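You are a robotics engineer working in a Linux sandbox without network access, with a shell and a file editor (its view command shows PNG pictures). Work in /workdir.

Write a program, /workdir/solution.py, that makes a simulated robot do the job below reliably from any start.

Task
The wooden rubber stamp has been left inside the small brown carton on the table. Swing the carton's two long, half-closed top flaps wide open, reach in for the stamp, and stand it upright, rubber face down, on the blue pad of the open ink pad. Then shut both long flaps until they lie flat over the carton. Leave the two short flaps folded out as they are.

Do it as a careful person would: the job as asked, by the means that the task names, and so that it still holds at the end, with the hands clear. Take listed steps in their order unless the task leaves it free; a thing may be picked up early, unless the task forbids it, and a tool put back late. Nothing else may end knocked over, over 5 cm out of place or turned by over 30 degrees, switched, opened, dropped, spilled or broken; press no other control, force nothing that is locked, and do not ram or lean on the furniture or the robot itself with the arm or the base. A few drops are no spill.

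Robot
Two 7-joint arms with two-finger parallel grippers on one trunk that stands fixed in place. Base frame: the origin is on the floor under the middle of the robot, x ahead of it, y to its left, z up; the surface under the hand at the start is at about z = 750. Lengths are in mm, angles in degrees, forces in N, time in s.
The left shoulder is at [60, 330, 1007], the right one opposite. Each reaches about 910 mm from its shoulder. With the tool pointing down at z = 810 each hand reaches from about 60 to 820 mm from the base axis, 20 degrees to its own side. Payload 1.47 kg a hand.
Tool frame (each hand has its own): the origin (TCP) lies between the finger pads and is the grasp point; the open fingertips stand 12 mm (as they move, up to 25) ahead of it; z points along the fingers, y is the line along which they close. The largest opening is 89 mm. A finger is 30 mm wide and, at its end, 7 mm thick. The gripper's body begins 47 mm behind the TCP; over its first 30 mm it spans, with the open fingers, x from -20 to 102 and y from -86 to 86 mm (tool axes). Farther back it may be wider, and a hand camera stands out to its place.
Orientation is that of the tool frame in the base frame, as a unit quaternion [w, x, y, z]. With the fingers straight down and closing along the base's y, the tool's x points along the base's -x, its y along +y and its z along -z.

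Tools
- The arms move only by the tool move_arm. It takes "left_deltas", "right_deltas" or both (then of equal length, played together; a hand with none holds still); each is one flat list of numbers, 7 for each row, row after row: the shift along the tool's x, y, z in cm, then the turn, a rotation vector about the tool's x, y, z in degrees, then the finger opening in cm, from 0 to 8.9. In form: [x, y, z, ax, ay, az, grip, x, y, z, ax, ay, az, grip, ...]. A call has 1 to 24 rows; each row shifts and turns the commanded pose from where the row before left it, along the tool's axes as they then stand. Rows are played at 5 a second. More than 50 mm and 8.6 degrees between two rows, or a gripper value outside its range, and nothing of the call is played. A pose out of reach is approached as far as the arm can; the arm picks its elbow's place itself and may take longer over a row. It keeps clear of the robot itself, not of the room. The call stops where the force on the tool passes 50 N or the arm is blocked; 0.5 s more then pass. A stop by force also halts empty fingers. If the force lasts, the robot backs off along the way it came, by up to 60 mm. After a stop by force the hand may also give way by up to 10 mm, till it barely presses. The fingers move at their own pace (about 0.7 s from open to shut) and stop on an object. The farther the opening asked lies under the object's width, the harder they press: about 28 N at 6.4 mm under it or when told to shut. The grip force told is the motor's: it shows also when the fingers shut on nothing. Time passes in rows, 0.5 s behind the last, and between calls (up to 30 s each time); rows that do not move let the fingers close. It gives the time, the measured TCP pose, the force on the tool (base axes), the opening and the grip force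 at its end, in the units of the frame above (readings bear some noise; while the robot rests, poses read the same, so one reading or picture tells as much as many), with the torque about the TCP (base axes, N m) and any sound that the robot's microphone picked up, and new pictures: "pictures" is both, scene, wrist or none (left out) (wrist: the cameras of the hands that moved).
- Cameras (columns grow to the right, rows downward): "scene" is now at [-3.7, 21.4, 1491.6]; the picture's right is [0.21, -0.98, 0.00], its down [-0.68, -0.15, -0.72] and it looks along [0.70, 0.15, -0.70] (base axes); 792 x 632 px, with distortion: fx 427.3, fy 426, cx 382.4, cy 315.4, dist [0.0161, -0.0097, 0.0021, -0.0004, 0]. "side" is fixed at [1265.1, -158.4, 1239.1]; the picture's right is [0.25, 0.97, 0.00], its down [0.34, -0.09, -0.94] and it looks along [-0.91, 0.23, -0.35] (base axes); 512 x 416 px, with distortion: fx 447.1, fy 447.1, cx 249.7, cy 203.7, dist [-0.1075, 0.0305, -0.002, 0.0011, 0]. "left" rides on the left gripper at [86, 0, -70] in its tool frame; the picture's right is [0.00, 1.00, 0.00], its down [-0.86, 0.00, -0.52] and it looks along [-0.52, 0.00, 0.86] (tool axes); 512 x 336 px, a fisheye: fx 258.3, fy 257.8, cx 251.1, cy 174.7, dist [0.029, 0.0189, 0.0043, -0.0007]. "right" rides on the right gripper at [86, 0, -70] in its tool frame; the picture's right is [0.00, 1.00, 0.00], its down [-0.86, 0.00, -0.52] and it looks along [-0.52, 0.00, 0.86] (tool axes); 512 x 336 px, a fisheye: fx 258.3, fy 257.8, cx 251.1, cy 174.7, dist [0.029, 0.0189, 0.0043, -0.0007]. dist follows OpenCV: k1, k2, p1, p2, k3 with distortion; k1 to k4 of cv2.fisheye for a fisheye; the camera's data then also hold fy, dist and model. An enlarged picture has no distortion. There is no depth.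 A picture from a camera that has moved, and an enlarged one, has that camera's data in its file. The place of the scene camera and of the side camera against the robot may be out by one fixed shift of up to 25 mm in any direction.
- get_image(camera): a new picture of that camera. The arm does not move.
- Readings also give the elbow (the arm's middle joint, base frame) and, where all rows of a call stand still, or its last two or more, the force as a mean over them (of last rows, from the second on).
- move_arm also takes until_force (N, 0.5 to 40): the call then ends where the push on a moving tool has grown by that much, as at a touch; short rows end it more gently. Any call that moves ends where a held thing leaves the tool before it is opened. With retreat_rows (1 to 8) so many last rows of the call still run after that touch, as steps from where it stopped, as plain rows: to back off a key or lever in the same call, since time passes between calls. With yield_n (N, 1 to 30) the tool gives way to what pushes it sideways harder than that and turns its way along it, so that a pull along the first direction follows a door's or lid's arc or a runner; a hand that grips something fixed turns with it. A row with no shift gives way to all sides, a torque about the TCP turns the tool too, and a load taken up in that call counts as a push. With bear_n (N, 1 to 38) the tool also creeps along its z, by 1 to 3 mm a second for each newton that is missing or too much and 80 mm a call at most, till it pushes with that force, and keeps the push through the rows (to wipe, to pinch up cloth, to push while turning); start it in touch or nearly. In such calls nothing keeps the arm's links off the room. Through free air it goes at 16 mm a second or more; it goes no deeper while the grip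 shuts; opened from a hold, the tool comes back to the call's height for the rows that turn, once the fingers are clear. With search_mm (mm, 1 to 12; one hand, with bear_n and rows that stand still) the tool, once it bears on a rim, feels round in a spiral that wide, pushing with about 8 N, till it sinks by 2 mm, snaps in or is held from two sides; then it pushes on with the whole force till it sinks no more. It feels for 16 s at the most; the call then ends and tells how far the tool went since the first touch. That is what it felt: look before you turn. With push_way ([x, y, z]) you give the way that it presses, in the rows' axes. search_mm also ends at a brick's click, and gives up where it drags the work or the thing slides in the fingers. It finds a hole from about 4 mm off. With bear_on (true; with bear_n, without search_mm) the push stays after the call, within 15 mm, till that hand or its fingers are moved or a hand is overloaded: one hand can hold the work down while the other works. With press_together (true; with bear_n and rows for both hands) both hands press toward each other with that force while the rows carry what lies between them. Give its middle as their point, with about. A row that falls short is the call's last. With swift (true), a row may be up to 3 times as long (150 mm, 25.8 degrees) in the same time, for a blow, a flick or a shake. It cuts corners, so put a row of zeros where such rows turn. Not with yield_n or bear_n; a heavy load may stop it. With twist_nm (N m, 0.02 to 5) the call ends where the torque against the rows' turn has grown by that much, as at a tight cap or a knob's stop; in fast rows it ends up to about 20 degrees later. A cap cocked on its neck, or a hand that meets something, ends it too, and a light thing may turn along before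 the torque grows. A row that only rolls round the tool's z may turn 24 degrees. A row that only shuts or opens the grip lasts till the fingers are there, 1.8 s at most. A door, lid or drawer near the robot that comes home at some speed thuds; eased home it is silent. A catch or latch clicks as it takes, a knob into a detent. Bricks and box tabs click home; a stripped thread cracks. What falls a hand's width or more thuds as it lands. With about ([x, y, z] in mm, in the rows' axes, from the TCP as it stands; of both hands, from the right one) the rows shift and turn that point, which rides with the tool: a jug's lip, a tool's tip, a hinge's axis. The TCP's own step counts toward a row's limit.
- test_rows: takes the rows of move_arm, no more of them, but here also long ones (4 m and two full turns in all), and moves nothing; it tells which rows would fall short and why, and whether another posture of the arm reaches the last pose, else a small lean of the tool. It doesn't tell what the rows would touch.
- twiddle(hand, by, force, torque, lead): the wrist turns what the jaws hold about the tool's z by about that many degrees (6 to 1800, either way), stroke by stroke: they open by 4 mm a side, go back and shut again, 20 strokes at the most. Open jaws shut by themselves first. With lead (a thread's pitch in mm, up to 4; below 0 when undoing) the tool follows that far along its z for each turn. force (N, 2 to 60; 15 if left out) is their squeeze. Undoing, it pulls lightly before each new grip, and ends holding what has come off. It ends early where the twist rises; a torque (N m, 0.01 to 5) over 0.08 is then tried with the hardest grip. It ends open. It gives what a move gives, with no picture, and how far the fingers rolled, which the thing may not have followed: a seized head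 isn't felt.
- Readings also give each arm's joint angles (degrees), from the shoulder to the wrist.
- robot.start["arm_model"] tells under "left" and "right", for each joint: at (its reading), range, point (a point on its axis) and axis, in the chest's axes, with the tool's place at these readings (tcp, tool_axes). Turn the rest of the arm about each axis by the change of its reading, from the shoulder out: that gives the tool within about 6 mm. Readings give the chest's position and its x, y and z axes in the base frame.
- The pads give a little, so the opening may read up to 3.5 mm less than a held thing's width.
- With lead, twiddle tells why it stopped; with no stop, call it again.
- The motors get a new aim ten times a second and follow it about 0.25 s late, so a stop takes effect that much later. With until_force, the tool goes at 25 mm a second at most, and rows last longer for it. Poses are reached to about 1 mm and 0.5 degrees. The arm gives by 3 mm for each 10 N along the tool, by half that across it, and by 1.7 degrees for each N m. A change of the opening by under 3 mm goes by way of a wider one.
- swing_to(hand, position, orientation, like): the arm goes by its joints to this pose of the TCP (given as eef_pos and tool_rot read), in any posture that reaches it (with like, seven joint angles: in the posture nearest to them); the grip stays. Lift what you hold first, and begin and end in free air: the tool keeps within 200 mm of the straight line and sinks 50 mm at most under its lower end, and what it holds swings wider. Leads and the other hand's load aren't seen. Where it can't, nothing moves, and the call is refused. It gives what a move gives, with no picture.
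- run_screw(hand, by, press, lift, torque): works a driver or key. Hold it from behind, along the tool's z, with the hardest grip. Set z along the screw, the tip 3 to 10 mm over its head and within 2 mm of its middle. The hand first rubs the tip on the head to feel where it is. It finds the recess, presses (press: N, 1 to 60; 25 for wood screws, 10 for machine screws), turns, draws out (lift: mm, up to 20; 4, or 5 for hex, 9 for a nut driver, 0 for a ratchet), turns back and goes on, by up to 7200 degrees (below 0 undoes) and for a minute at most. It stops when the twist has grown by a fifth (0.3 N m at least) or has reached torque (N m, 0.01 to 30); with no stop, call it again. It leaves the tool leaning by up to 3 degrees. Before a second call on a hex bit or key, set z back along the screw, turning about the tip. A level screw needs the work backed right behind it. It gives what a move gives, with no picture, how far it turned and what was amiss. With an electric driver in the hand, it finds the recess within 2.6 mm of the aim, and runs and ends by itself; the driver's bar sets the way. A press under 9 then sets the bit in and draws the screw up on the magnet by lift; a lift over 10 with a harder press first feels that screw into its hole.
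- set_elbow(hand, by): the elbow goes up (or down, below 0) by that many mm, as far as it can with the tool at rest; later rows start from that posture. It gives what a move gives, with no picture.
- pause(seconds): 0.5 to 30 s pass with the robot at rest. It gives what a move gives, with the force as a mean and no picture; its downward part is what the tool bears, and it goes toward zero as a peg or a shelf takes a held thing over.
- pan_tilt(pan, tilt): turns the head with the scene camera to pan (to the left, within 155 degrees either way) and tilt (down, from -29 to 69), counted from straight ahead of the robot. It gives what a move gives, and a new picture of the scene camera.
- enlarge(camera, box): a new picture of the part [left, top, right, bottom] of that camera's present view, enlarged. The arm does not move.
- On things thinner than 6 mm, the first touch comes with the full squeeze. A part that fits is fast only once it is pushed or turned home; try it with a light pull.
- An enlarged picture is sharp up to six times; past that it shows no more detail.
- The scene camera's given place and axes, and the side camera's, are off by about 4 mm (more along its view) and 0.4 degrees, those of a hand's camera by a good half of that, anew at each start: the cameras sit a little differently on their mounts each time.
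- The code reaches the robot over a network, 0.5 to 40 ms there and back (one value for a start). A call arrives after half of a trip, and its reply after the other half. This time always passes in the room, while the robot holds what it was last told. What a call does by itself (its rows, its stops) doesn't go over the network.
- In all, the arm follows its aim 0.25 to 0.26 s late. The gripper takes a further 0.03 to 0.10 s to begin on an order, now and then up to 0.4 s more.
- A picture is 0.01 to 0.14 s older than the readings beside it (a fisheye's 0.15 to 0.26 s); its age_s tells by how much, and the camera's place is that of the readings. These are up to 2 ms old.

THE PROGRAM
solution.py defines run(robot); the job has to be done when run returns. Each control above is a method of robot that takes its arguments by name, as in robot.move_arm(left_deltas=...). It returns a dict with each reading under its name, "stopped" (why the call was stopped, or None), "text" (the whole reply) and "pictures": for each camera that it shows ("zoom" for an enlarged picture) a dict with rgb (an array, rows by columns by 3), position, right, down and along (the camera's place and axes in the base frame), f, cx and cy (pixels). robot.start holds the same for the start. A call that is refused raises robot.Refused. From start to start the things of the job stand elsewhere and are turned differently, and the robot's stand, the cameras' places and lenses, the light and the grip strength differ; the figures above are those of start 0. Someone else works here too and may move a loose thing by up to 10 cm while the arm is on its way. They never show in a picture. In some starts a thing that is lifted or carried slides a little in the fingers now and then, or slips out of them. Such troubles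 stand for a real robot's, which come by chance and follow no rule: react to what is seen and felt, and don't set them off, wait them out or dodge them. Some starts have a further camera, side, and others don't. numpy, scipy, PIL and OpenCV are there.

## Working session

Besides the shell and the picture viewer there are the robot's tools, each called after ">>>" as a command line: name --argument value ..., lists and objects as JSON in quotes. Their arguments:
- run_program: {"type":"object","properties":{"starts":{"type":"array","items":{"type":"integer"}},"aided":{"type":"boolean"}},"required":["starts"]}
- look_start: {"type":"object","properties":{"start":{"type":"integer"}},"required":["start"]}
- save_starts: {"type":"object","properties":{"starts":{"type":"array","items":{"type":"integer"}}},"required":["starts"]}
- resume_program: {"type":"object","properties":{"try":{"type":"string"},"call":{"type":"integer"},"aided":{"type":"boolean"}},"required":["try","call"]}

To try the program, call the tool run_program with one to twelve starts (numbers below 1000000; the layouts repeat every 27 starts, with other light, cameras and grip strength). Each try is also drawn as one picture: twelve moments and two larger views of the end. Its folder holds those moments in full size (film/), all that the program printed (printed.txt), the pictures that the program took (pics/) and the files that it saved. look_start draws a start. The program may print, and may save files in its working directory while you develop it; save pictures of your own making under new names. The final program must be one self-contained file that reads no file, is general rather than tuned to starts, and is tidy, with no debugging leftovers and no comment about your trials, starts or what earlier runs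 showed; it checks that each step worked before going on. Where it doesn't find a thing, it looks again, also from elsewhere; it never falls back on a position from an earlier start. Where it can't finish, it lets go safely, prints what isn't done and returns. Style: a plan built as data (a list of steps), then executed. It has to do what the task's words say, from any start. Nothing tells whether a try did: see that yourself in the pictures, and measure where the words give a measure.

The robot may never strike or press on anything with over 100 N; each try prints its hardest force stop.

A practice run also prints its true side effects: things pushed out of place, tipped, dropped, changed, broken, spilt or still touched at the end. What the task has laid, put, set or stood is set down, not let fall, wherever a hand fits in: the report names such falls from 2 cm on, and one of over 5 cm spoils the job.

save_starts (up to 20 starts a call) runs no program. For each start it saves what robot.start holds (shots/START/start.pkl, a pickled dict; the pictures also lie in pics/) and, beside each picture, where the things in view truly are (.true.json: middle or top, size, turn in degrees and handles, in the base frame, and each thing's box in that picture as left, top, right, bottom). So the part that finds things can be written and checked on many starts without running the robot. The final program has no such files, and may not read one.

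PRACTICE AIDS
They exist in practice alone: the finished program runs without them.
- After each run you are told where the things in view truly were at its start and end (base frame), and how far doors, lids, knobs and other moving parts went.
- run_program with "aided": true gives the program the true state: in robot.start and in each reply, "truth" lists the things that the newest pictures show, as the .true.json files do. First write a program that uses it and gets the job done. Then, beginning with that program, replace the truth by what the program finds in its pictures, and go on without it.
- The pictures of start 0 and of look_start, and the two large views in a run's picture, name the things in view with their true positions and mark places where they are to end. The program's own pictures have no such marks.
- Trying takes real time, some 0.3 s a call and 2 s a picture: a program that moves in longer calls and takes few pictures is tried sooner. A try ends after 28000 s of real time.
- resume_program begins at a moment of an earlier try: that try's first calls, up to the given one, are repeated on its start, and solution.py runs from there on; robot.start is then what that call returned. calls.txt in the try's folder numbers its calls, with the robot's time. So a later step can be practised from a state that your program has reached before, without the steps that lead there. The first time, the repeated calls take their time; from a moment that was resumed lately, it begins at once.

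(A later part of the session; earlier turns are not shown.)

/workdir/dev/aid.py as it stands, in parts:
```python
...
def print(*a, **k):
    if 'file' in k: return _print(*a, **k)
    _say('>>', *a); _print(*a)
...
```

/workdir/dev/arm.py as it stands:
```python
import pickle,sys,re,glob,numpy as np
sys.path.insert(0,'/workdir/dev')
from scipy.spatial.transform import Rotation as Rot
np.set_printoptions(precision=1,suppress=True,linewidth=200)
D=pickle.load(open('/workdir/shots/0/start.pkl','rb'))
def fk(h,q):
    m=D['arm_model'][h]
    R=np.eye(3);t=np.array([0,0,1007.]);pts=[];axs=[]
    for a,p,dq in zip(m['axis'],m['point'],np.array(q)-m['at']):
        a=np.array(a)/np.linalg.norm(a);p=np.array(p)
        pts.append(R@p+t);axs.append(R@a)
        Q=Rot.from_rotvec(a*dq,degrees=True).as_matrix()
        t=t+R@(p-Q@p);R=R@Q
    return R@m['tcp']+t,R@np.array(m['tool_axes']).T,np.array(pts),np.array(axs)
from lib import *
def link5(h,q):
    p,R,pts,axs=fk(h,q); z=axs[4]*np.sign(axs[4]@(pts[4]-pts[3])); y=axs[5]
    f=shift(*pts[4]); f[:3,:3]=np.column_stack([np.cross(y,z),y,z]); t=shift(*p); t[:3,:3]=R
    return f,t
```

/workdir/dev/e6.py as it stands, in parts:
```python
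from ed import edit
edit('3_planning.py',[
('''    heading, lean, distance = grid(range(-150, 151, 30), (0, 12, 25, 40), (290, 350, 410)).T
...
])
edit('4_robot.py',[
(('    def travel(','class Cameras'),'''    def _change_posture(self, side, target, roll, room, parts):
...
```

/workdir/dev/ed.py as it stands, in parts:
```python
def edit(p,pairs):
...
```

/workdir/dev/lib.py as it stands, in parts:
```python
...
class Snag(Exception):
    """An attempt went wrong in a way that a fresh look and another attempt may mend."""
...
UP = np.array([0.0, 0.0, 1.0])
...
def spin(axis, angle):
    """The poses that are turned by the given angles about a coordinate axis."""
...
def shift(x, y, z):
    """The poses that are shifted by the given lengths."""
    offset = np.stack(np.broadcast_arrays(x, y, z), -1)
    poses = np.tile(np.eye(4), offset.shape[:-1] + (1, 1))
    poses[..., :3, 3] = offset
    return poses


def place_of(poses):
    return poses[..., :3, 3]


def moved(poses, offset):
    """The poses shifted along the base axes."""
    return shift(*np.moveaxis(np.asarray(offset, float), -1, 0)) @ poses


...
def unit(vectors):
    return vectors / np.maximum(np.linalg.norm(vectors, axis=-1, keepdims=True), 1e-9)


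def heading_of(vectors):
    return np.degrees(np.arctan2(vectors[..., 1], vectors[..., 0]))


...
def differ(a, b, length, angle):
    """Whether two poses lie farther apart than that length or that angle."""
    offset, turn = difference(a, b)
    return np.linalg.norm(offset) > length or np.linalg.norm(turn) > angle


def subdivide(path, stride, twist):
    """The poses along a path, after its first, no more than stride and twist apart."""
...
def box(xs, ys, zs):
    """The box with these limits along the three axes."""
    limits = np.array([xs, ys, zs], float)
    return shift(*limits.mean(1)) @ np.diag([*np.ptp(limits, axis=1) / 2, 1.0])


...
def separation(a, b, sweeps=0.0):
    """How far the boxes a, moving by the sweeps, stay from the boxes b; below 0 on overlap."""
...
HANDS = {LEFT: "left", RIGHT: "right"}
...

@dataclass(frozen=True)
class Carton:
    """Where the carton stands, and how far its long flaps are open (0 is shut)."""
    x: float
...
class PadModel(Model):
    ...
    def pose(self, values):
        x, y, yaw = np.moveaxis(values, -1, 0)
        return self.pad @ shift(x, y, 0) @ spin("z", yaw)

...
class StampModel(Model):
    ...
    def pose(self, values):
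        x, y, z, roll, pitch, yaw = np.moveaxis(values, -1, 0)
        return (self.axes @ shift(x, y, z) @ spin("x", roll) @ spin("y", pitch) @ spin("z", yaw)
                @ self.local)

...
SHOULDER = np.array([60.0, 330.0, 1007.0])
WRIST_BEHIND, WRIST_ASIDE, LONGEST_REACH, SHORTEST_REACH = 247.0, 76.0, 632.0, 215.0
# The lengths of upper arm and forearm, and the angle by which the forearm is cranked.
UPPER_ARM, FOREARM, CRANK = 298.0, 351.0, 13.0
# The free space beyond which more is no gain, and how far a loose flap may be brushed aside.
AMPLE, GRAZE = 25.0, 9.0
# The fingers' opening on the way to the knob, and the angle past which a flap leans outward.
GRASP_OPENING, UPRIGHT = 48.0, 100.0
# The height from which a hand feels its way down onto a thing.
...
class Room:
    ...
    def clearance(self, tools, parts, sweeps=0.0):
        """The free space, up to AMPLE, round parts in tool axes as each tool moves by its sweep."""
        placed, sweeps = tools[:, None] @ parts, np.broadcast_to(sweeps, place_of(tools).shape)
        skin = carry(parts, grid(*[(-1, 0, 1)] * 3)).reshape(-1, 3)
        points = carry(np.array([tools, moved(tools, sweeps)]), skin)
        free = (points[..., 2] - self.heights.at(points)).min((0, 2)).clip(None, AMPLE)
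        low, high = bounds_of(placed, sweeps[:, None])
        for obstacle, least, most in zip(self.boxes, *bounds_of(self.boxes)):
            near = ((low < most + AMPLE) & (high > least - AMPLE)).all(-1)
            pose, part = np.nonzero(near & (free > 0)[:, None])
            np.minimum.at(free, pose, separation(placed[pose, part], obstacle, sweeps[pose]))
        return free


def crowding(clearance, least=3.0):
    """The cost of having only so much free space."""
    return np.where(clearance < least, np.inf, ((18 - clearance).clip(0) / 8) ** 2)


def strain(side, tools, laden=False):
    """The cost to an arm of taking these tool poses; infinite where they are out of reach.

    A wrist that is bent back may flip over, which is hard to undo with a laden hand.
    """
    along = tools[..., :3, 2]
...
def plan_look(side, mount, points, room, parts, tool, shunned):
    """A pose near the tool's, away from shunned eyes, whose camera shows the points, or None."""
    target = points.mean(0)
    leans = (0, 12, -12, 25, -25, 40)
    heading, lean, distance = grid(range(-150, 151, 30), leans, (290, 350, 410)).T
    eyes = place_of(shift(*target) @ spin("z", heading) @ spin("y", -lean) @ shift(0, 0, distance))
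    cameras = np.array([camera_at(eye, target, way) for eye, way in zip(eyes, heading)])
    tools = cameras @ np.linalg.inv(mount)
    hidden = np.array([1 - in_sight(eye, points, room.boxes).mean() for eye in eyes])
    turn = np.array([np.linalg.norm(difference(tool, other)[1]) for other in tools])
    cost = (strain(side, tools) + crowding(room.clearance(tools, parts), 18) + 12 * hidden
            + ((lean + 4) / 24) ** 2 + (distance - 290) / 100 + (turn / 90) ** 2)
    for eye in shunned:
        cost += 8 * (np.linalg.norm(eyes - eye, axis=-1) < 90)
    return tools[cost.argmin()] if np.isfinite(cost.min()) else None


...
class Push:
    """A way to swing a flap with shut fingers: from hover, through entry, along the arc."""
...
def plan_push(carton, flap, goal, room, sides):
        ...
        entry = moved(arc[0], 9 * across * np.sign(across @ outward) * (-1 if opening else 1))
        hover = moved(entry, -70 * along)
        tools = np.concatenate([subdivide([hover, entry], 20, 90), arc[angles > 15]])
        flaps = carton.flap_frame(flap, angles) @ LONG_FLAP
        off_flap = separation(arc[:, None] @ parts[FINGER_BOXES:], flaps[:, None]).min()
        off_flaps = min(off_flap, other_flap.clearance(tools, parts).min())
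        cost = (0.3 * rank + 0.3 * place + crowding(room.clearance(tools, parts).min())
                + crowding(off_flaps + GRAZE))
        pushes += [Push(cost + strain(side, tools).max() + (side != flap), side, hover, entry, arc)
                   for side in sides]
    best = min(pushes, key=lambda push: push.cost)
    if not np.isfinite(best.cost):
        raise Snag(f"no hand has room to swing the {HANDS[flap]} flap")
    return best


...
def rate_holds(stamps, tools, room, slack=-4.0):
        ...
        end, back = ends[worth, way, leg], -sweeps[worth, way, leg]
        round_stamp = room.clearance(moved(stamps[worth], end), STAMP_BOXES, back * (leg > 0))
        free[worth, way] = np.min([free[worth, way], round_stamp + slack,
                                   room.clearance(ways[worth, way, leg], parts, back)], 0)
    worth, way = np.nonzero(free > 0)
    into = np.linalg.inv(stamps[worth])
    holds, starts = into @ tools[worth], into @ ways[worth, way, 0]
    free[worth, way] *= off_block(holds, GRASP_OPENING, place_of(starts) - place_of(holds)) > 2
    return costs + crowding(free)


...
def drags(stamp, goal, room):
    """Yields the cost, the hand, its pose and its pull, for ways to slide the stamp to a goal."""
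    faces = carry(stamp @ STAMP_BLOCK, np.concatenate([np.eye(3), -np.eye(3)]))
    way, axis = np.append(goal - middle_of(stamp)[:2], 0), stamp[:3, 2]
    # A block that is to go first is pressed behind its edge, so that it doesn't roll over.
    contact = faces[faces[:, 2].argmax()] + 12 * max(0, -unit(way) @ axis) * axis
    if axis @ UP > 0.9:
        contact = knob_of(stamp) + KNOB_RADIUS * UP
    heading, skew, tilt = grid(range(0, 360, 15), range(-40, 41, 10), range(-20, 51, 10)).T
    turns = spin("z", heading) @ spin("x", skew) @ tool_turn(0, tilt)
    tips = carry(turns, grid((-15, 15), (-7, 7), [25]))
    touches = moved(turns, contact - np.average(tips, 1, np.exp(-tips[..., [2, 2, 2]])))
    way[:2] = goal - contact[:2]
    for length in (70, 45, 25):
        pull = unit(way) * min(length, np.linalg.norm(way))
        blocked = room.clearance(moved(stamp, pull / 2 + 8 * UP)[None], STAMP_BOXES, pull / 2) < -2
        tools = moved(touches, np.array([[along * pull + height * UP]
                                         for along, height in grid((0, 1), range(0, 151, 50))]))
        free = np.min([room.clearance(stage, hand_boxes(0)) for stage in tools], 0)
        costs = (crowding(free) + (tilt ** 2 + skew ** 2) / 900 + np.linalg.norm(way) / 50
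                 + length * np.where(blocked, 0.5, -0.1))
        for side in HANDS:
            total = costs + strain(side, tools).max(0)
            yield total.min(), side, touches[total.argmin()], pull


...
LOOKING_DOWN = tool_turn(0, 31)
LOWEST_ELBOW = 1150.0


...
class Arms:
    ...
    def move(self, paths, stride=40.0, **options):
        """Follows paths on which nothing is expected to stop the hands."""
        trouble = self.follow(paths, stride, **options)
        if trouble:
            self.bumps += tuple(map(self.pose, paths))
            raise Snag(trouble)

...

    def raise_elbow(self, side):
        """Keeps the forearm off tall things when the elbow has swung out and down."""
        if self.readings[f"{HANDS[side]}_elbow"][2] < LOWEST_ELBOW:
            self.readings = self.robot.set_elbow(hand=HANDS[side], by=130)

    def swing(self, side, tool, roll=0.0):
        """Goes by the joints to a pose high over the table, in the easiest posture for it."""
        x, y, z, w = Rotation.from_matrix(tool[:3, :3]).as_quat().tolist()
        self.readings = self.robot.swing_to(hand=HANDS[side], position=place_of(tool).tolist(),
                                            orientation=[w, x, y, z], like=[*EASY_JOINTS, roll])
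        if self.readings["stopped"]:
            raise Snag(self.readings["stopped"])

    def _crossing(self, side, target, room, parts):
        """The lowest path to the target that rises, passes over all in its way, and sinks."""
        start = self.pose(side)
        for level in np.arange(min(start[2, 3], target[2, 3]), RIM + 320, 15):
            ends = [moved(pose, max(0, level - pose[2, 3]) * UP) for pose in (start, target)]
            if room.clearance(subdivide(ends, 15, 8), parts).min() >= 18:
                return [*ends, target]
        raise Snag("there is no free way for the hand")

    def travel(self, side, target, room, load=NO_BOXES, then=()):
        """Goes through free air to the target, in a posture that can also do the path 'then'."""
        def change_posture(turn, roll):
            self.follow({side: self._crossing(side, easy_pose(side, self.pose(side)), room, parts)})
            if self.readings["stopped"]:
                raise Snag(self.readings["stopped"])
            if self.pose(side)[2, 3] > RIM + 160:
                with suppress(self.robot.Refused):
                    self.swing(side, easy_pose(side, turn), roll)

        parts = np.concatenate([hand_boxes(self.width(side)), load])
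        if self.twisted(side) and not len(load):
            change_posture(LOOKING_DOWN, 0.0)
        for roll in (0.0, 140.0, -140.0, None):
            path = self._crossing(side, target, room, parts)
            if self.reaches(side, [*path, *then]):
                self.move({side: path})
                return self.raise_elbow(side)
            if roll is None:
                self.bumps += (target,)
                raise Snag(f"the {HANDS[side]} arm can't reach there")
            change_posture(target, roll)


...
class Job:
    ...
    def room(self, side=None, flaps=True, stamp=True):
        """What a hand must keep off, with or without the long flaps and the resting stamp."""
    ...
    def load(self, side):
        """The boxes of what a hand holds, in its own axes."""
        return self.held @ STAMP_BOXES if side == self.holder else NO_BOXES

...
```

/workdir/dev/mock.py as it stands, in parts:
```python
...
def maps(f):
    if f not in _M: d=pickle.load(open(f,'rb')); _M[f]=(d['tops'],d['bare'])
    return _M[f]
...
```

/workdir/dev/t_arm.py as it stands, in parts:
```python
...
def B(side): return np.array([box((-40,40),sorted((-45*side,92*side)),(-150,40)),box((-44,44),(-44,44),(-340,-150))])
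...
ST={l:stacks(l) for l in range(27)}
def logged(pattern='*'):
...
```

```bash
cd /workdir && export OMP_NUM_THREADS=1 OPENBLAS_NUM_THREADS=1 && cat > dev/t_arm2.py <<'E'
import sys,json; sys.path.insert(0,'/workdir/dev')
from t_arm import *
rows=[r for r in pickle.load(open('/workdir/dev/armrows.pkl','rb')) if int(r[1][:3])>=22]
def across(v,a): return unit(v-(v*a).sum(-1,keepdims=True)*a)
def predict(side,t,swivel,flip=1):
    a=t[:3,2]; P=place_of(t)-WRIST_BEHIND*a; S=SHOULDER*(1,side,1); f=unit(P-S)
    for k in range(IT):
        u=across(f,a)*flip; W=P-WRIST_ASIDE*u; r=np.linalg.norm(W-S); d=unit(W-S)
        b=np.arccos(np.clip((r*r+FOREARM**2-UPPER_ARM**2)/(2*r*FOREARM),-1,1))+np.radians(CRANK)
        n=across(np.array([0,side*np.sin(swivel),np.cos(swivel)]),d); f=np.cos(b)*d-np.sin(b)*n
    y=unit(np.cross(u,a)); z=across(f,y); F=shift(*W); F[:3,:3]=np.column_stack([np.cross(y,z),y,z]); return F
# true swivel against J5
out=[]
for r in rows:
    s,run,l,n,side,d,q,k,f,t=r
    if s>45: continue
    p,R,pts,axs=fk(HANDS[side],q); S=SHOULDER*(1,side,1); dd=unit(pts[4]-S); e=across(pts[3]-S,dd); up=across(UP,dd)
    sw=np.degrees(np.arctan2(side*e@np.cross(up,dd),e@up))
    res=[]
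    for IT,w in ((2,0),(2,30),(2,60)):
        F=predict(side,t,np.radians(w)); res.append(separation((F@B(side))[:,None],ST[l][None]).min())
    out.append((s,run,n,side,d,q[4:6],sw,res))
seen=set()
for o in sorted(out,key=lambda o:o[0]):
    key=(o[1],o[2]//12)
    if key in seen: continue
    seen.add(key); print('%.0f'%o[0],*o[1:6],'sw%.0f'%o[6],np.round(o[7]))
E
python3 dev/t_arm2.py
```

```text
-23 041_start982141 98 1 [582  87 821] h-98 t62 [-7, 41] sw66 [ 48.  38. -14.]
-18 031_start9 1069 -1 [ 624 -316  779] h-10 t66 [12, -75] sw35 [70. 95. 96.]
-16 041_start982141 95 1 [592 134 846] h-98 t59 [-7, 49] sw64 [ 38.  22. -11.]
-16 040_start982141 99 1 [582  85 822] h-99 t59 [-10, 40] sw65 [53. 44. -5.]
-15 040_start982141 93 1 [597 189 914] h-98 t60 [-41, 70] sw99 [72. 52. 29.]
-13 031_start22 255 1 [586 174 885] h-90 t70 [14, 45] sw60 [34. 19. -9.]
-11 035_start12 121 1 [583 260 822] h-97 t59 [51, 67] sw11 [  5. -17. -57.]
-9 023_start7 131 1 [590 158 827] h-48 t61 [-26, -68] sw-34 [120.  96.  38.]
-6 030_start13 196 1 [643 298 826] h2 t52 [-18, -42] sw-27 [68. 63. 21.]
-2 023_start14 138 1 [578 221 817] h-111 t62 [40, 85] sw12 [  8.  -9. -36.]
-1 031_start9 906 -1 [ 625 -321  782] h22 t68 [-17, -38] sw70 [139. 116.  87.]
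1 026_start43 96 1 [582 132 850] h-89 t59 [20, 36] sw48 [ 44.  23. -12.]
3 023_start7 76 1 [622 174 888] h-90 t71 [46, 61] sw32 [ 27.  10. -15.]
4 032_start36 95 1 [565 279 810] h-96 t49 [41, 64] sw10 [ 17.  -8. -23.]
4 032_start36 96 1 [565 280 811] h-96 t50 [41, 65] sw10 [ 17.  -8. -23.]
12 027_start1088 79 1 [701 382 828] h0 t34 [2, -2] sw4 [128.  44.  30.]
13 035_start16 230 1 [610 141 848] h-111 t73 [54, 91] sw10 [ 29.   3. -35.]
13 035_start36 89 1 [560 275 810] h-95 t50 [58, 75] sw-8 [ 20.  -9. -29.]
16 035_start16 221 1 [609 137 846] h-109 t70 [45, 82] sw19 [ 37.  13. -29.]
19 022_start13 134 1 [644 299 822] h1 t61 [16, -60] sw28 [63. 46.  9.]
20 025_start88136 76 1 [704 381 826] h0 t30 [8, 7] sw5 [30. 34. 36.]
20 031_start9 1210 1 [ 322 -240  928] h-91 t68 [-51, -42] sw13 [165. 148. 118.]
23 035_start16 194 1 [ 687 -124  786] h-71 t30 [9, 33] sw17 [21. 23. 23.]
26 031_start9 105 1 [532 270 780] h0 t44 [-15, -45] sw-29 [128.  96.  59.]
26 035_start42 126 1 [653 192 896] h-89 t71 [66, 80] sw7 [33. 23. -4.]
29 032_start36 637 1 [600 238 895] h-89 t71 [74, 93] sw-9 [33. 24. -6.]
30 031_start9 1067 -1 [ 628 -314  824] h-9 t65 [17, -70] sw31 [ 78. 131. 142.]
31 030_start5 136 1 [652 242 896] h-89 t71 [77, 97] sw-14 [33. 21. -3.]
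31 032_start36 474 1 [597 240 894] h-89 t71 [72, 91] sw-7 [34. 25. -2.]
31 032_start36 391 1 [598 238 892] h-90 t71 [77, 97] sw-15 [32. 23. -3.]
32 032_start36 148 1 [600 240 894] h-90 t70 [77, 97] sw-16 [33. 23. -4.]
32 035_start16 115 1 [665 -82 785] h5 t30 [-47, 37] sw6 [34. 42. 46.]
33 032_start36 830 1 [600 239 895] h-90 t71 [84, 104] sw-25 [34. 24. -5.]
33 030_start5 469 1 [654 241 895] h-90 t71 [89, 107] sw-29 [35. 23. -3.]
33 031_start9 614 1 [602 242 898] h-89 t71 [76, 96] sw-14 [34. 24. -2.]
34 035_start12 118 1 [583 257 873] h-88 t60 [53, 70] sw10 [ 49.  29. -11.]
34 032_start10 122 1 [461 293 828] h-120 t44 [-16, 70] sw51 [78. 45. 23.]
34 028_start1091 76 1 [634 340 826] h-34 t29 [45, 21] sw4 [59. 24. 23.]
35 031_start9 192 1 [601 241 894] h-89 t70 [89, 110] sw-33 [33. 24. -2.]
36 032_start36 1064 1 [602 239 894] h-90 t71 [89, 110] sw-33 [36. 27. -1.]
38 031_start10 298 1 [502 244 895] h-89 t71 [69, 90] sw-7 [46. 34.  4.]
39 026_start43 95 1 [584 192 918] h-89 t59 [21, 49] sw45 [83. 63. 20.]
39 032_start10 196 1 [488 153 875] h-74 t54 [-9, 12] sw56 [111. 134.   8.]
39 034_start837016 89 1 [590 264 808] h-40 t45 [49, 85] sw-13 [36. 25.  6.]
39 023_start22 142 1 [557 204 824] h-103 t45 [57, 61] sw-2 [ 51.  15. -13.]
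40 031_start9 389 1 [601 240 896] h-90 t71 [72, 91] sw-7 [43. 34.  4.]
40 032_start10 103 1 [585 -36 784] h1 t30 [-69, 31] sw13 [53. 52. 48.]
41 032_start10 190 1 [472 209 916] h-74 t54 [-9, 26] sw58 [125.  85.  30.]
43 032_start43 102 1 [584 132 850] h-88 t50 [24, 35] sw36 [77. 52.  3.]
44 027_start1080 78 1 [663 358 826] h-79 t29 [15, 53] sw18 [52. 45. 27.]
44 023_start19 67 1 [ 648 -140  816] h-10 t30 [-40, 33] sw6 [44. 53. 59.]
```

```bash
cd /workdir && export OMP_NUM_THREADS=1 OPENBLAS_NUM_THREADS=1 && cat > dev/t_arm3.py <<'E'
import sys,json; sys.path.insert(0,'/workdir/dev')
from t_arm import *
def frame(side,bend,roll):
    return np.diag([1,side,1,1.])@shift(0,0,-WRIST_BEHIND)@spin('z',roll)@shift(-WRIST_ASIDE,0,0)@spin('y',bend)
for side,q in ((1,[-50,75,70,107,-7,41,-95]),(-1,[5,-19,-9,127,13,42,-38]),(1,[5,-19,-9,127,13,-42,138])):
    f,t=link5(HANDS[side],q); f=f@np.diag([1,side,1,1]); print(np.abs(np.linalg.inv(t)@f-frame(side,q[5],q[6])).max(0).round(2))
import collections
cnt=collections.Counter(); ex=collections.Counter(); runs=set()
for run,l,n,side,d,q in logged('02[5-9]*'):
    p,R,pts,axs=fk(HANDS[side],q); S=SHOULDER*(1,side,1); runs.add(run)
    a=side*unit(np.cross(UP,pts[4]-S))@(pts[3]-S)
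    cnt[int(a//20)*20]+=1
    if abs(a)>100:
        h,t=re.findall(r'h(\S+) t(\S+)',d)[0]; ex[(side,round(int(h),-1),round(int(t),-1),int(a//40)*40,int(pts[3][2]//50)*50)]+=1
print(len(runs),sorted(cnt.items())); print(ex.most_common(25))
E
python3 dev/t_arm3.py; awk '/== shut/,/== leave/' runs/040_start982141/log.txt | cut -c1-110
```

```text
[1.5  1.99 0.   0.21]
[1.34 1.58 0.   0.23]
[1.34 1.49 0.   0.21]
34 [(-240, 1), (-140, 2), (-120, 9), (-100, 23), (-80, 22), (-60, 76), (-40, 146), (-20, 655), (0, 954), (20, 330), (40, 120), (60, 37), (80, 14), (100, 2), (120, 6), (140, 3), (160, 11), (180, 2), (200, 2), (220, 1), (240, 1)]
[((1, 0, 30, -120, 1250), 4), ((1, -90, 60, 160, 1150), 3), ((1, 0, 40, -120, 1250), 2), ((1, -60, 60, 200, 1200), 2), ((1, -60, 60, 120, 1250), 2), ((1, -90, 60, 160, 1100), 2), ((1, -80, 50, -120, 1200), 2), ((1, 0, 30, -160, 1250), 2), ((1, -30, 60, 160, 1250), 1), ((1, 30, 70, 240, 1150), 1), ((1, 0, 60, -240, 1150), 1), ((1, -10, 50, 120, 1200), 1), ((1, -90, 60, 160, 1200), 1), ((-1, 70, 60, 200, 1150), 1), ((1, -80, 50, 120, 1250), 1), ((1, -80, 60, 120, 1200), 1), ((1, -70, 60, 80, 1250), 1), ((1, -70, 60, 120, 1250), 1), ((-1, 70, 50, 160, 1200), 1), ((-1, 70, 60, -120, 1200), 1), ((-1, 70, 50, 80, 1250), 1), ((1, -80, 60, 120, 1250), 1), ((1, -70, 60, 160, 1200), 1), ((1, -80, 60, 160, 1150), 1), ((1, -70, 50, 120, 1200), 1)]
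== shut both long flaps
  109 188s move_ r [ 555 -243 1098] h2 t32 w88.9 g0 F0.5 J [  7 -18   2 127   8  39   6] e1301 
  110 190s move_ l [ 473  125 1182] h-59 t55 w88.9 g0 F1.1 J [ 61 -41 -35 134  15  33 -46] e1255 
  111 192s swing l [ 497  300 1108] h0 t31 w88.9 g0 F0.9 J [ 10 -31  -4 134  -7  46   9] e1286 
  113 195s move_ l [ 550   65 1096] h-2 t32 w88.9 g0 F0.3 J [ 15  -8  15 117  -8  39  37] e1302 
  fit_carton 20 err (array([-1.1,  0.9, -0.2,  1.3, -0.5]), array([650. , -89. ,   0. , 165.7, 166.5]))  0.7s
  116 198s move_ l [ 550   65 1096] h-2 t32 w0.0 g21 F0.8 J [ 15  -8  15 117  -8  39  37] e1304 
  118 201s move_ l [623 159 920] h-75 t54 w0.0 g21 F0.9 J [  13   20  -12  112   74   59 -122] e1262 
  119 202s move_ r [ 555 -243 1098] h2 t32 w0.0 g23 F1.8 J [  7 -18   2 127   8  39   6] e1301 
  121 206s move_ r [ 616 -336  918] h74 t54 w0.0 g23 F1.0 J [   7   27  -32  105   70   82 -130] e1245 
  fit_carton 21 err (array([ 1.3,  0.6,  0.3,  1.3, -0.5]), array([650. , -89. ,   0. , 165.7, 166.5]))  0.6s
  124 210s move_ l [634 104 872] h-75 t54 w0.0 g21 F0.2 J [  16   27   -8  109   81   53 -125] e1243 
  125 217s move_ l [634  -1 970] h-75 t55 w0.0 g21 F0.5 J [  26   22   -7  102   76   47 -107] e1257 
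  126 219s move_ l [ 620   53 1011] h-75 t55 w0.0 g21 F0.9 J [  22   14   -9  107   71   52 -105] e1278 
  128 222s move_ r [ 554 -243 1097] h2 t32 w0.0 g22 F0.6 J [ 10 -19  -2 128   6  39   8] e1301 
  129 223s move_ r [ 554 -243 1097] h2 t32 w88.9 g0 F1.0 J [ 10 -19  -2 128   6  39   8] e1301 
  131 227s move_ l [ 550   69 1097] h-2 t32 w0.0 g21 F0.2 J [ 22  -8   8 117 -10  40  38] e1304 
  132 228s move_ l [ 550   69 1097] h-2 t32 w89.0 g0 F1.0 J [ 22  -8   8 117  -9  40  38] e1304 
  fit_carton 22 err (array([-1.4,  0.1, -0.2, -1.3,  0.2]), array([649. , -89. ,   0. ,  69.3,  66.8]))  0.8s
  135 231s move_ r [ 554 -243 1097] h2 t32 w0.2 g23 F1.0 J [ 10 -19  -2 128   6  39   8] e1301 
  137 232s move_ l [ 552  168 1098] h-2 t32 w89.0 g0 F1.8 J [ 19 -16  -1 125  -1  38  22] e1303 
  139 234s move_ r [ 595 -169 1036] h0 t35 w0.2 g22 F1.4 J [  6  -6  13 125 -20  28  34] e1302 
  fit_carton 23 err (array([-1.7,  0.4, -0.4, -1.3,  0.2]), array([649. , -89. ,   0. ,  69.3,  66.8]))  0.6s
  142 238s move_ r [ 638 -178  982] h0 t35 w0.2 g23 F1.1 J [  4   6  12 121 -28  22  39] e1293 
  143 243s move_ r [ 640 -104  928] h0 t35 w0.2 g23 F0.5 J [ 13  16   9 116 -44  22  60] e1271 
  144 246s move_ r [ 637 -101  912] h0 t35 w0.2 g22 F0.8 J [ 14  17   8 116 -47  20  63] e1271 stopped in row 
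  145 247s move_ r [ 596 -101  968] h0 t35 w0.2 g23 F0.6 J [ 14   5  12 123 -38  24  56] e1296 
  147 249s move_ r [ 553 -242 1097] h2 t32 w0.2 g23 F0.7 J [ 13 -19  -4 128   5  39   9] e1302 
  148 251s move_ r [ 553 -242 1096] h2 t32 w88.8 g0 F1.3 J [ 13 -19  -4 128   5  39   9] e1302 
  150 252s move_ l [ 549   67 1098] h-2 t32 w89.0 g0 F0.4 J [ 21  -8   9 117  -9  40  38] e1305 
  fit_carton 24 err (array([-1.3, -0. , -0.1, -0.3,  2. ]), array([649. , -89. ,   0. ,  69.3,  -0. ]))  0.7s
  153 255s move_ l [ 549   67 1098] h-2 t32 w0.2 g23 F0.3 J [ 21  -8   9 117  -9  40  38] e1302 
  155 256s move_ r [ 555 -349 1100] h2 t32 w88.8 g0 F0.6 J [ 10 -19 -15 126  10  42  -7] e1303 
  157 258s move_ l [ 602   -4 1038] h0 t34 w0.2 g23 F1.1 J [ 24  12  13 102 -34  42  58] e1282 
  fit_carton 25 err (array([ 0.7,  0.4,  0.1, -0.3,  2. ]), array([649. , -89. ,   0. ,  69.3,  -0. ]))  0.6s
  160 262s move_ l [636   0 978] h0 t35 w0.2 g23 F1.2 J [ 24  20  10 101 -40  35  61] e1267 
  161 266s move_ l [636 -73 931] h0 t35 w0.2 g23 F1.1 J [ 32  32   9  90 -45  38  70] e1228 
  162 269s move_ l [639 -75 912] h0 t34 w0.2 g22 F0.7 J [ 32  34   8  89 -45  37  70] e1220 stopped in row 11 
  163 271s move_ l [597 -75 971] h0 t34 w0.2 g23 F0.9 J [ 33  24  10  95 -42  42  69] e1255 
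  165 273s move_ l [ 555   68 1093] h-2 t32 w0.2 g23 F0.9 J [ 20  -7  10 117  -8  38  37] e1304 
  166 274s move_ l [ 555   68 1093] h-2 t32 w88.8 g0 F1.0 J [ 20  -7  10 117  -8  38  37] e1304 
  168 276s move_ r [ 553 -245 1099] h2 t32 w88.8 g0 F1.0 J [ 12 -19  -3 127   6  40   8] e1301 
  fit_carton 26 err (array([-1.1, -0.4,  0. ,  0. ,  1. ]), array([650., -89.,   0.,  -0.,  -0.]))  0.6s
== leave the stamp standing on the ink pad
```

```bash
cd /workdir && export OMP_NUM_THREADS=1 OPENBLAS_NUM_THREADS=1 && python3 - <<'E'
import sys; sys.path.insert(0,'/workdir/dev')
from t_arm import *
for a,b,c,d in product((1,-1),(1,-1),(0,180),(1,-1)):
    e=0
    for side,q in ((1,[-50,75,70,107,-7,41,-95]),(-1,[5,-19,-9,127,13,42,-38]),(1,[5,-19,-9,127,13,-42,138])):
        f,t=link5(HANDS[side],q); f=f@np.diag([1,side,1,1])
        F=np.diag([1,side,1,1.])@shift(0,0,-WRIST_BEHIND)@spin('z',a*q[6]+c)@shift(-d*WRIST_ASIDE,0,0)@spin('y',b*q[5])
        e=max(e,np.abs((np.linalg.inv(t)@f-F)*(50,50,50,1)).max())
    if e<20: print(a,b,c,d,e)
E
sed -n 1,40p dev/t_routes2.py; python3 -c "
import pickle;d=pickle.load(open('/workdir/dev/maps.pkl','rb'));print(type(d),list(d[0]))"; nproc
```

```text
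1 -1 180 -1 0.22805701348988805
import sys,pickle,time
sys.path.insert(0,'/workdir/dev')
import lib,lib_old
from lib import *
M=pickle.load(open('dev/maps.pkl','rb'))
def desc(t):
    a=t[:3,2]; b=[6*np.sqrt(strain(1,x[None],True)-strain(1,x[None]))[0] for x in (t,moved(t,150*UP))]
    return 'h%d t%d%s B%.0f'%(heading_of(t[:3,0]+a),np.degrees(np.arccos(-a[2])),'' if t[2,0]>=0 else 'b',np.nan_to_num(max(b)))
for s in list(map(int,sys.argv[2:])) or sorted(M):
  for var in sys.argv[1].split(','):
    L=lib_old if var=='old' else lib
    carton,pad=Carton(*M[s]['carton'][:3],167,167),M[s]['pad']; hm=L.HeightMap(); hm.tops,hm.bare=M[s]['new']
    if var=='fat': hm.tops=ndimage.grey_dilation(hm.tops,3)
    dx,dy=carton.x-650,carton.y+90
    stacks=np.array([box((368+dx,531+dx),(390+dy,515+dy),(750,912)),box((649+dx,800+dx),(520+dy,630+dy),(750,951))])
    flat=L.HeightMap(); flat.tops=np.zeros_like(flat.tops); lib.AMPLE=99; far=lib.Room(stacks,flat)
    def free(tool,way):
        lib.AMPLE=99; r=far.clearance(subdivide([tool,*way],10,5),hand_boxes(48)).min(); lib.AMPLE=25.; return '%.0f'%r
    lib.AMPLE=25.
    room=L.Room(np.concatenate([carton.boxes,[pad@PAD_CASE]]),hm)
    t=time.time(); route=L.Route(pad,hm.free_spots(carton,pad),room); stamp=carton.frame@shift(0,0,4)@spin("z",-90); out=[]
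    for k in range(4):
        side,tool,way=route.take(stamp); out.append('take %s %s w%d %s'%(HANDS[side][0],desc(tool),np.linalg.norm(way[0,:2,3]-tool[:2,3])>5,free(tool,way)))
        held=np.linalg.inv(tool)@stamp; stamp,way=route.put(side,held); tool=moved(stamp,4*UP)@np.linalg.inv(held)
        out.append('put %s %s w%d %s'%(stamp[:2,3].round().astype(int),desc(tool),np.linalg.norm(way[0,:2,3]-tool[:2,3])>5,free(tool,way)))
        if stamp[2,3]>760 and stamp[2,2]>.9 and within(pad,place_of(stamp)[None],PAD_HALF).all(): break
    print(s,var,'%.0fs'%(time.time()-t),' | '.join(out),flush=True)
<class 'dict'> ['new', 'old', 'carton', 'pad']
1
```

```bash
cd /workdir && export OMP_NUM_THREADS=1 OPENBLAS_NUM_THREADS=1 && cat > dev/t_arm4.py <<'E'
import sys; sys.path.insert(0,'/workdir/dev')
from t_arm import *
rows=[r for r in pickle.load(open('/workdir/dev/armrows.pkl','rb'))]
FB=np.array([box((-36,36),(-92,45),(-150,36)),box((-42,42),(-42,42),(-340,-150))])
def frame(side,bend,roll): return np.diag([1,side,1,1.])@shift(0,0,-WRIST_BEHIND)@spin('z',roll)@shift(-WRIST_ASIDE,0,0)@spin('y',bend)
def nominal(side,t,h,flip):
    arm=place_of(t)-WRIST_BEHIND*t[:3,2]-SHOULDER*(1,side,1)
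    f=unit(arm-h*UP)@t[:3,:3]*(1,side,1); a=arm@t[:3,:3]*(1,side,1)
    s=np.sign(f[:2]@a[:2]) if flip else 1
    return t@frame(side,s*np.degrees(np.arccos(f[2])),heading_of(f*s))
def across(v,a): return unit(v-(v*a).sum(-1,keepdims=True)*a)
def cl(F,l): return min(60,separation((F@FB)[:,None],ST[l][None]).min())
V=[(h,fl) for h in (250,350,450,550) for fl in (0,1)]
out=[];info=[]
for s,run,l,n,side,d,q,k,f,t in rows:
    if s>110: continue
    p,R,pts,axs=fk(HANDS[side],q); S=SHOULDER*(1,side,1)
    if abs(unit(np.cross(UP,pts[4]-S))@(pts[3]-S))>60: continue
    out.append([cl(t@frame(side,q[5],q[6]),l)]+[cl(nominal(side,t,*v),l) for v in V]); info.append((run,n,side,d,q[4:]))
o=np.array(out); print(o.shape)
for i,v in enumerate(V):
    k=np.minimum(o[:,0],o[:,i+1])<35; e=o[k,i+1]-o[k,0]; print(v,k.sum(),np.percentile(e,(0,5,25,50,75,95,100)).round())
seen=set()
for j in np.argsort(o[:,[0,3,4]].min(1)):
    key=(info[j][0][4:],re.sub(r'\d(?=\D|$)','',info[j][3].split(']')[1]))
    if key in seen: continue
    seen.add(key); print(*info[j],o[j].round())
    if len(seen)>21: break
E
python3 dev/t_arm4.py
```

```text
(848, 9)
(250, 0) 58 [-45. -33. -20. -17.  -6.   3.  34.]
(250, 1) 58 [-45. -33. -20. -17.  -6.   3.  34.]
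(350, 0) 53 [-29. -23. -14.  -9.  -3.   0.  34.]
(350, 1) 53 [-29. -23. -14.  -9.  -3.   0.  34.]
(450, 0) 44 [-13. -13.  -6.  -3.   0.   9.  34.]
(450, 1) 47 [-29. -22.  -6.  -4.  -0.   9.  34.]
(550, 0) 37 [-10. -10.  -3.   1.   7.  17.  34.]
(550, 1) 40 [-30. -20.  -5.  -1.   6.  17.  34.]
035_start12 121 1 [583 260 822] h-97 t59 [51, 67, 46] [ -8. -30. -30. -22. -22. -14. -14.  -7.  -7.]
023_start14 138 1 [578 221 817] h-111 t62 [40, 85, -137] [  0. -12. -12.  -3.  -3.   3.   3.   7.   7.]
035_start36 89 1 [560 275 810] h-95 t50 [58, 75, -143] [16. -3. -3. -1. -1.  4.  4. 10. 10.]
032_start36 95 1 [565 279 810] h-96 t49 [41, 64, -134] [ 8.  3.  3.  5.  5.  6.  6. 12. 12.]
035_start16 230 1 [610 141 848] h-111 t73 [54, 91, -136] [13. -8. -8.  6.  6. 16. 16. 24. 24.]
031_start22 256 1 [587 175 884] h-90 t70 [66, 74, -137] [17.  1.  1.  9.  9. 14. 14. 18. 18.]
012_start73421 77 1 [702 387 827] h-1 t33 [13, 2, -20] [10. 13. 13.  9.  9.  7.  7.  6.  6.]
013_start143 75 1 [700 383 826] h-1 t35 [5, -4, -14] [15. 16. 16. 11. 11.  7.  7.  8.  8.]
027_start1088 79 1 [701 382 828] h0 t34 [2, -2, -9] [18. 19. 19. 15. 15. 12. 12.  8.  8.]
035_start16 221 1 [609 137 846] h-109 t70 [45, 82, -130] [16.  3.  3. 16. 16. 25. 25. 33. 33.]
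032_start36 637 1 [600 238 895] h-89 t71 [74, 93, -139] [29. 10. 10. 18. 18. 24. 24. 28. 28.]
023_start22 142 1 [557 204 824] h-103 t45 [57, 61, 46] [43.  9.  9. 19. 19. 29. 29. 38. 38.]
020_start5 136 1 [668 280 783] h94 t39 [42, 61, 58] [26. 12. 12. 19. 19. 26. 26. 31. 31.]
035_start42 126 1 [653 192 896] h-89 t71 [66, 80, -130] [27. 11. 11. 20. 20. 26. 26. 31. 31.]
032_start36 148 1 [600 240 894] h-90 t70 [77, 97, -140] [33. 12. 12. 20. 20. 26. 26. 29. 29.]
030_start5 136 1 [652 242 896] h-89 t71 [77, 97, -134] [32. 13. 13. 22. 22. 28. 28. 32. 32.]
023_start22 141 1 [556 204 824] h-95 t45 [57, 60, 46] [45. 11. 11. 22. 22. 33. 33. 41. 41.]
031_start9 614 1 [602 242 898] h-89 t71 [76, 96, -140] [34. 14. 14. 22. 22. 28. 28. 31. 31.]
028_start1091 75 1 [634 340 826] h-34 t29 [46, 20, -79] [38. 23. 23. 24. 24. 27. 27. 36. 36.]
035_start12 118 1 [583 257 873] h-88 t60 [53, 70, 47] [37. 17. 17. 26. 26. 34. 34. 42. 42.]
025_start88136 76 1 [704 381 826] h0 t30 [8, 7, -13] [26. 29. 29. 26. 26. 23. 23. 21. 21.]
031_start9 1210 1 [ 322 -240  928] h-91 t68 [-51, -42, 7] [26. 60. 60. 60. 60. 60. 60. 60. 60.]
```

```bash
cd /workdir && export OMP_NUM_THREADS=1 OPENBLAS_NUM_THREADS=1 && cp dev/lib.py dev/lib_old.py && python3 - <<'E'
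import sys; sys.path.insert(0,'/workdir/dev')
from ed import edit
edit('3_planning.py',[
('''UPPER_ARM, FOREARM, CRANK = 298.0, 351.0, 13.0
''','''UPPER_ARM, FOREARM, CRANK = 298.0, 351.0, 13.0
# The forearm in its own axes, with z along it to the wrist: the bracket at its side, and its tube.
FOREARM_BOXES = np.array([box((-36, 36), (-92, 45), (-150, 36)),
                          box((-42, 42), (-42, 42), (-340, -150))])
'''),
('''@dataclass(frozen=True)
class Room:
    """What the hand must keep off''','''def forearm_frame(side, bend, roll):
    """The forearm's axes in those of the tool, for these angles of the arm's last two joints."""
    return (np.diag([1, side, 1, 1]) @ shift(0, 0, -WRIST_BEHIND) @ spin("z", roll)
            @ shift(-WRIST_ASIDE, 0, 0) @ spin("y", bend))


@dataclass(frozen=True)
class Room:
    """What the arm must keep off'''),
('''        return free


def crowding''','''        return free

    def forearm_clearance(self, side, tools):
        """The free space round the forearm at each tool pose, with the elbow on top."""
        wrists = place_of(tools @ shift(0, 0, -WRIST_BEHIND))
        falls = unit(wrists - SHOULDER * (1, side, 1) - 400 * UP)
        falls = (falls[:, None] @ tools[:, :3, :3])[:, 0] * (1, side, 1)
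        frames = forearm_frame(side, np.degrees(np.arccos(falls[:, 2].clip(-1, 1))),
                               heading_of(falls))
        return self.clearance(tools @ frames, FOREARM_BOXES)


def crowding'''),
('''    cost = (strain(side, tools) + crowding(room.clearance(tools, parts), 18) + 12 * hidden
''','''    free = np.minimum(room.clearance(tools, parts), room.forearm_clearance(side, tools))
    cost = (strain(side, tools) + crowding(free, 18) + 12 * hidden
'''),
('''        pushes += [Push(cost + strain(side, tools).max() + (side != flap), side, hover, entry, arc)
                   for side in sides]
''','''        for side in sides:
            effort = strain(side, tools) + crowding(room.forearm_clearance(side, tools))
            pushes.append(Push(cost + effort.max() + (side != flap), side, hover, entry, arc))
'''),
('''    return costs + crowding(free)
''','''    for cost, side in zip(costs, HANDS):
        cost[worth, way] += crowding(np.minimum(room.forearm_clearance(side, tools[worth]),
                                                room.forearm_clearance(side, ways[worth, way, 1])))
    return costs + crowding(free)
'''),
('''            total = costs + strain(side, tools).max(0)
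''','''            round_forearm = np.min([room.forearm_clearance(side, stage) for stage in tools], 0)
            total = costs + strain(side, tools).max(0) + crowding(round_forearm)
'''),
])
edit('4_robot.py',[
('''LOWEST_ELBOW = 1150.0
''','''# How far the elbow may swing aside, and by how much that may lower the forearm.
ELBOW_ASIDE, FOREARM_DIP = 100.0, 30.0
'''),
(('''    def raise_elbow''','''    def swing('''),'''    def forearm(self, side):
        """The forearm's axes in those of the tool, as the wrist stands."""
        return forearm_frame(side, *self.readings[f"{HANDS[side]}_joint angles"][-2:])

    def raise_elbow(self, side):
        """Brings the elbow back on top if it has swung aside, to keep the forearm high."""
        elbow, wrist = np.array([self.readings[f"{HANDS[side]}_elbow"], place_of(
            self.pose(side) @ self.forearm(side))]) - SHOULDER * (1, side, 1)
        if abs(elbow @ unit(np.cross(UP, wrist))) > ELBOW_ASIDE:
            with suppress(self.robot.Refused):
                self.readings = self.robot.set_elbow(hand=HANDS[side], by=UPPER_ARM)

'''),
('''            if room.clearance(subdivide(ends, 15, 8), parts).min() >= 18:
                return [*ends, target]
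        raise Snag("there is no free way for the hand")
''','''            tools = subdivide(ends, 15, 8)
            if min(*room.clearance(tools, parts),
                   *room.forearm_clearance(side, moved(tools, -FOREARM_DIP * UP))) >= 18:
                return [*ends, target]
        raise Snag("there is no free way for the hand")

    def _cross(self, side, crossing, room, then):
        """Follows a crossing with the elbow kept on top; sinks only if the forearm has room."""
        start, end, target = crossing
        first, *others = subdivide([start, end], np.inf, 85)
        for leg in ([start, first], *([stop] for stop in others)):
            self.move({side: leg})
            self.raise_elbow(side)
        ahead = np.array([target, *then])
        free = room.clearance(ahead, self.forearm(side) @ FOREARM_BOXES)
        if free.min() < -10:
            self.bumps += (ahead[free.argmin()],)
            raise Snag(f"the {HANDS[side]} forearm has no room there")
        if differ(end, target, 1, 1):
            self.move({side: [target]})
'''),
('''                self.move({side: path})
                return self.raise_elbow(side)
''','''                return self._cross(side, path, room, then)
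'''),
])
E
python3 dev/build.py lib && python3 dev/t_routes2.py old,new 2>&1 | cut -c1-230
```

```text
1906 lines
0 old 3s take l h0 t29 B0 w0 99 | put [663 356] h-79 t29 B0 w0 29
0 new 3s take l h0 t29 B0 w0 99 | put [663 356] h-79 t29 B0 w0 29
1 old 3s take l h0 t29 B0 w0 99 | put [680 250] h-28 t29 B0 w0 99
1 new 3s take l h0 t29 B0 w0 99 | put [680 250] h-28 t29 B0 w0 99
2 old 4s take l h0 t14 B0 w0 99 | put [511 247] h-27 t15 B0 w0 64
2 new 5s take l h0 t14 B0 w0 99 | put [511 247] h-27 t15 B0 w0 64
3 old 16s take l h-90 t14 B0 w0 99 | put [736 177] h-74 t15 B0 w1 99
3 new 17s take l h-90 t14 B0 w0 99 | put [736 177] h-74 t15 B0 w1 99
4 old 3s take l h0 t29 B0 w0 99 | put [623 218] h7 t29 B0 w0 99
4 new 4s take l h0 t29 B0 w0 99 | put [623 218] h7 t29 B0 w0 99
5 old 3s take l h0 t29 B0 w0 99 | put [612 367] h51 t29 B0 w0 39
5 new 3s take l h0 t29 B0 w0 99 | put [612 367] h51 t29 B0 w0 39
6 old 3s take l h0 t29 B0 w0 99 | put [682 198] h-89 t29 B0 w0 96
6 new 3s take l h0 t29 B0 w0 99 | put [682 198] h-89 t29 B0 w0 96
7 old 3s take l h0 t29 B0 w0 99 | put [602 154] h-27 t29 B1 w0 99
7 new 3s take l h0 t29 B0 w0 99 | put [602 154] h-27 t29 B1 w0 99
8 old 2s take l h0 t29 B0 w0 99 | put [708 381] h0 t29 B0 w0 64
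8 new 3s take l h0 t29 B0 w0 99 | put [708 381] h9 t29 B0 w0 60
9 old 17s take l h0 t29 B0 w0 99 | put [560 270] h-45 t29 B0 w0 58 | take l h-95 t50 B0 w0 41 | put [742 135] h-78 t50 B0 w1 83
9 new 18s take l h0 t14 B0 w0 99 | put [560 270] h-45 t15 B0 w0 98 | take l h-105 t40 B0 w0 67 | put [742 135] h-88 t40 B0 w1 99
10 old 2s take l h0 t29 B0 w0 99 | put [741 229] h35 t29 B0 w0 99
10 new 2s take l h0 t29 B0 w0 99 | put [741 229] h35 t29 B0 w0 99
11 old 3s take l h0 t29 B0 w0 99 | put [637 339] h-33 t29 B0 w0 50
11 new 4s take l h0 t14 B0 w0 99 | put [637 339] h-33 t15 B0 w0 79
12 old 3s take l h0 t29 B0 w0 99 | put [581 238] h-71 t29 B0 w0 92
12 new 4s take l h0 t29 B0 w0 99 | put [581 238] h-71 t29 B0 w0 92
13 old 3s take l h0 t29 B0 w0 99 | put [662 301] h0 t29 B0 w0 38
13 new 4s take l h0 t29 B0 w0 99 | put [662 301] h10 t29 B0 w0 59
14 old 6s take l h0 t29 B0 w0 99 | put [576 206] h66 t29 B0 w0 99
14 new 5s take l h0 t29 B0 w0 99 | put [576 206] h66 t29 B0 w0 99
15 old 15s take l h0 t29 B0 w0 99 | put [590 220] h-45 t29 B0 w0 55 | take l h35 t40 B0 w0 99 | put [633  96] h-95 t40 B0 w1 74
15 new 16s take l h-30 t14 B0 w0 99 | put [590 220] h-75 t15 B0 w0 92 | take l h35 t40 B0 w0 99 | put [633  96] h-95 t40 B0 w1 74
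16 old 15s take l h0 t29 B0 w0 99 | put [590 260] h44 t29 B0 w0 89 | take l h0 t45b B0 w0 35 | put [585  77] h-59 t45b B0 w1 49
16 new 12s take l h0 t29 B0 w0 99 | put [590 260] h44 t29 B0 w0 89 | take l h44 t59 B0 w0 96 | put [585  77] h-109 t59 B0 w1 58
17 old 2s take l h0 t29 B0 w0 99 | put [639 144] h-81 t29 B0 w0 99
17 new 2s take l h0 t29 B0 w0 99 | put [639 144] h-81 t29 B0 w0 99
18 old 3s take r h0 t29 B0 w0 99 | put [475 106] h-32 t29 B8 w0 99
18 new 3s take r h0 t29 B0 w0 99 | put [475 106] h-32 t29 B8 w0 99
19 old 1s take l h0 t29 B0 w0 99 | put [601 321] h117 t29 B0 w0 32
19 new 2s take l h0 t29 B0 w0 99 | put [601 321] h117 t29 B0 w0 32
20 old 1s take l h-60 t14 B0 w0 99 | put [773 171] h0 t15 B0 w1 99
20 new 1s take l h-60 t14 B0 w0 99 | put [773 171] h0 t15 B0 w1 99
21 old 1s take l h-90 t14 B0 w0 99 | put [682 162] h-86 t15 B0 w1 99
21 new 1s take l h-90 t14 B0 w0 99 | put [682 162] h-86 t15 B0 w1 99
22 old 2s take l h0 t29 B0 w0 99 | put [556 187] h-92 t29 B0 w0 87
22 new 3s take l h0 t29 B0 w0 99 | put [556 187] h-92 t29 B0 w0 87
23 old 2s take l h0 t29 B0 w0 99 | put [606 274] h73 t29 B0 w0 86
23 new 2s take l h0 t29 B0 w0 99 | put [606 274] h73 t29 B0 w0 86
24 old 3s take r h0 t29 B0 w0 99 | put [484 165] h-9 t29 B7 w0 94
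24 new 3s take r h0 t29 B0 w0 99 | put [484 165] h-9 t29 B7 w0 94
25 old 3s take r h0 t29 B0 w0 99 | put [424 100] h-3 t29 B1 w0 99
25 new 3s take r h0 t29 B0 w0 99 | put [424 100] h-3 t29 B1 w0 99
26 old 1s take l h0 t29 B0 w0 99 | put [658 192] h-73 t29 B0 w0 99
26 new 2s take l h0 t29 B0 w0 99 | put [658 192] h-73 t29 B0 w0 99
```

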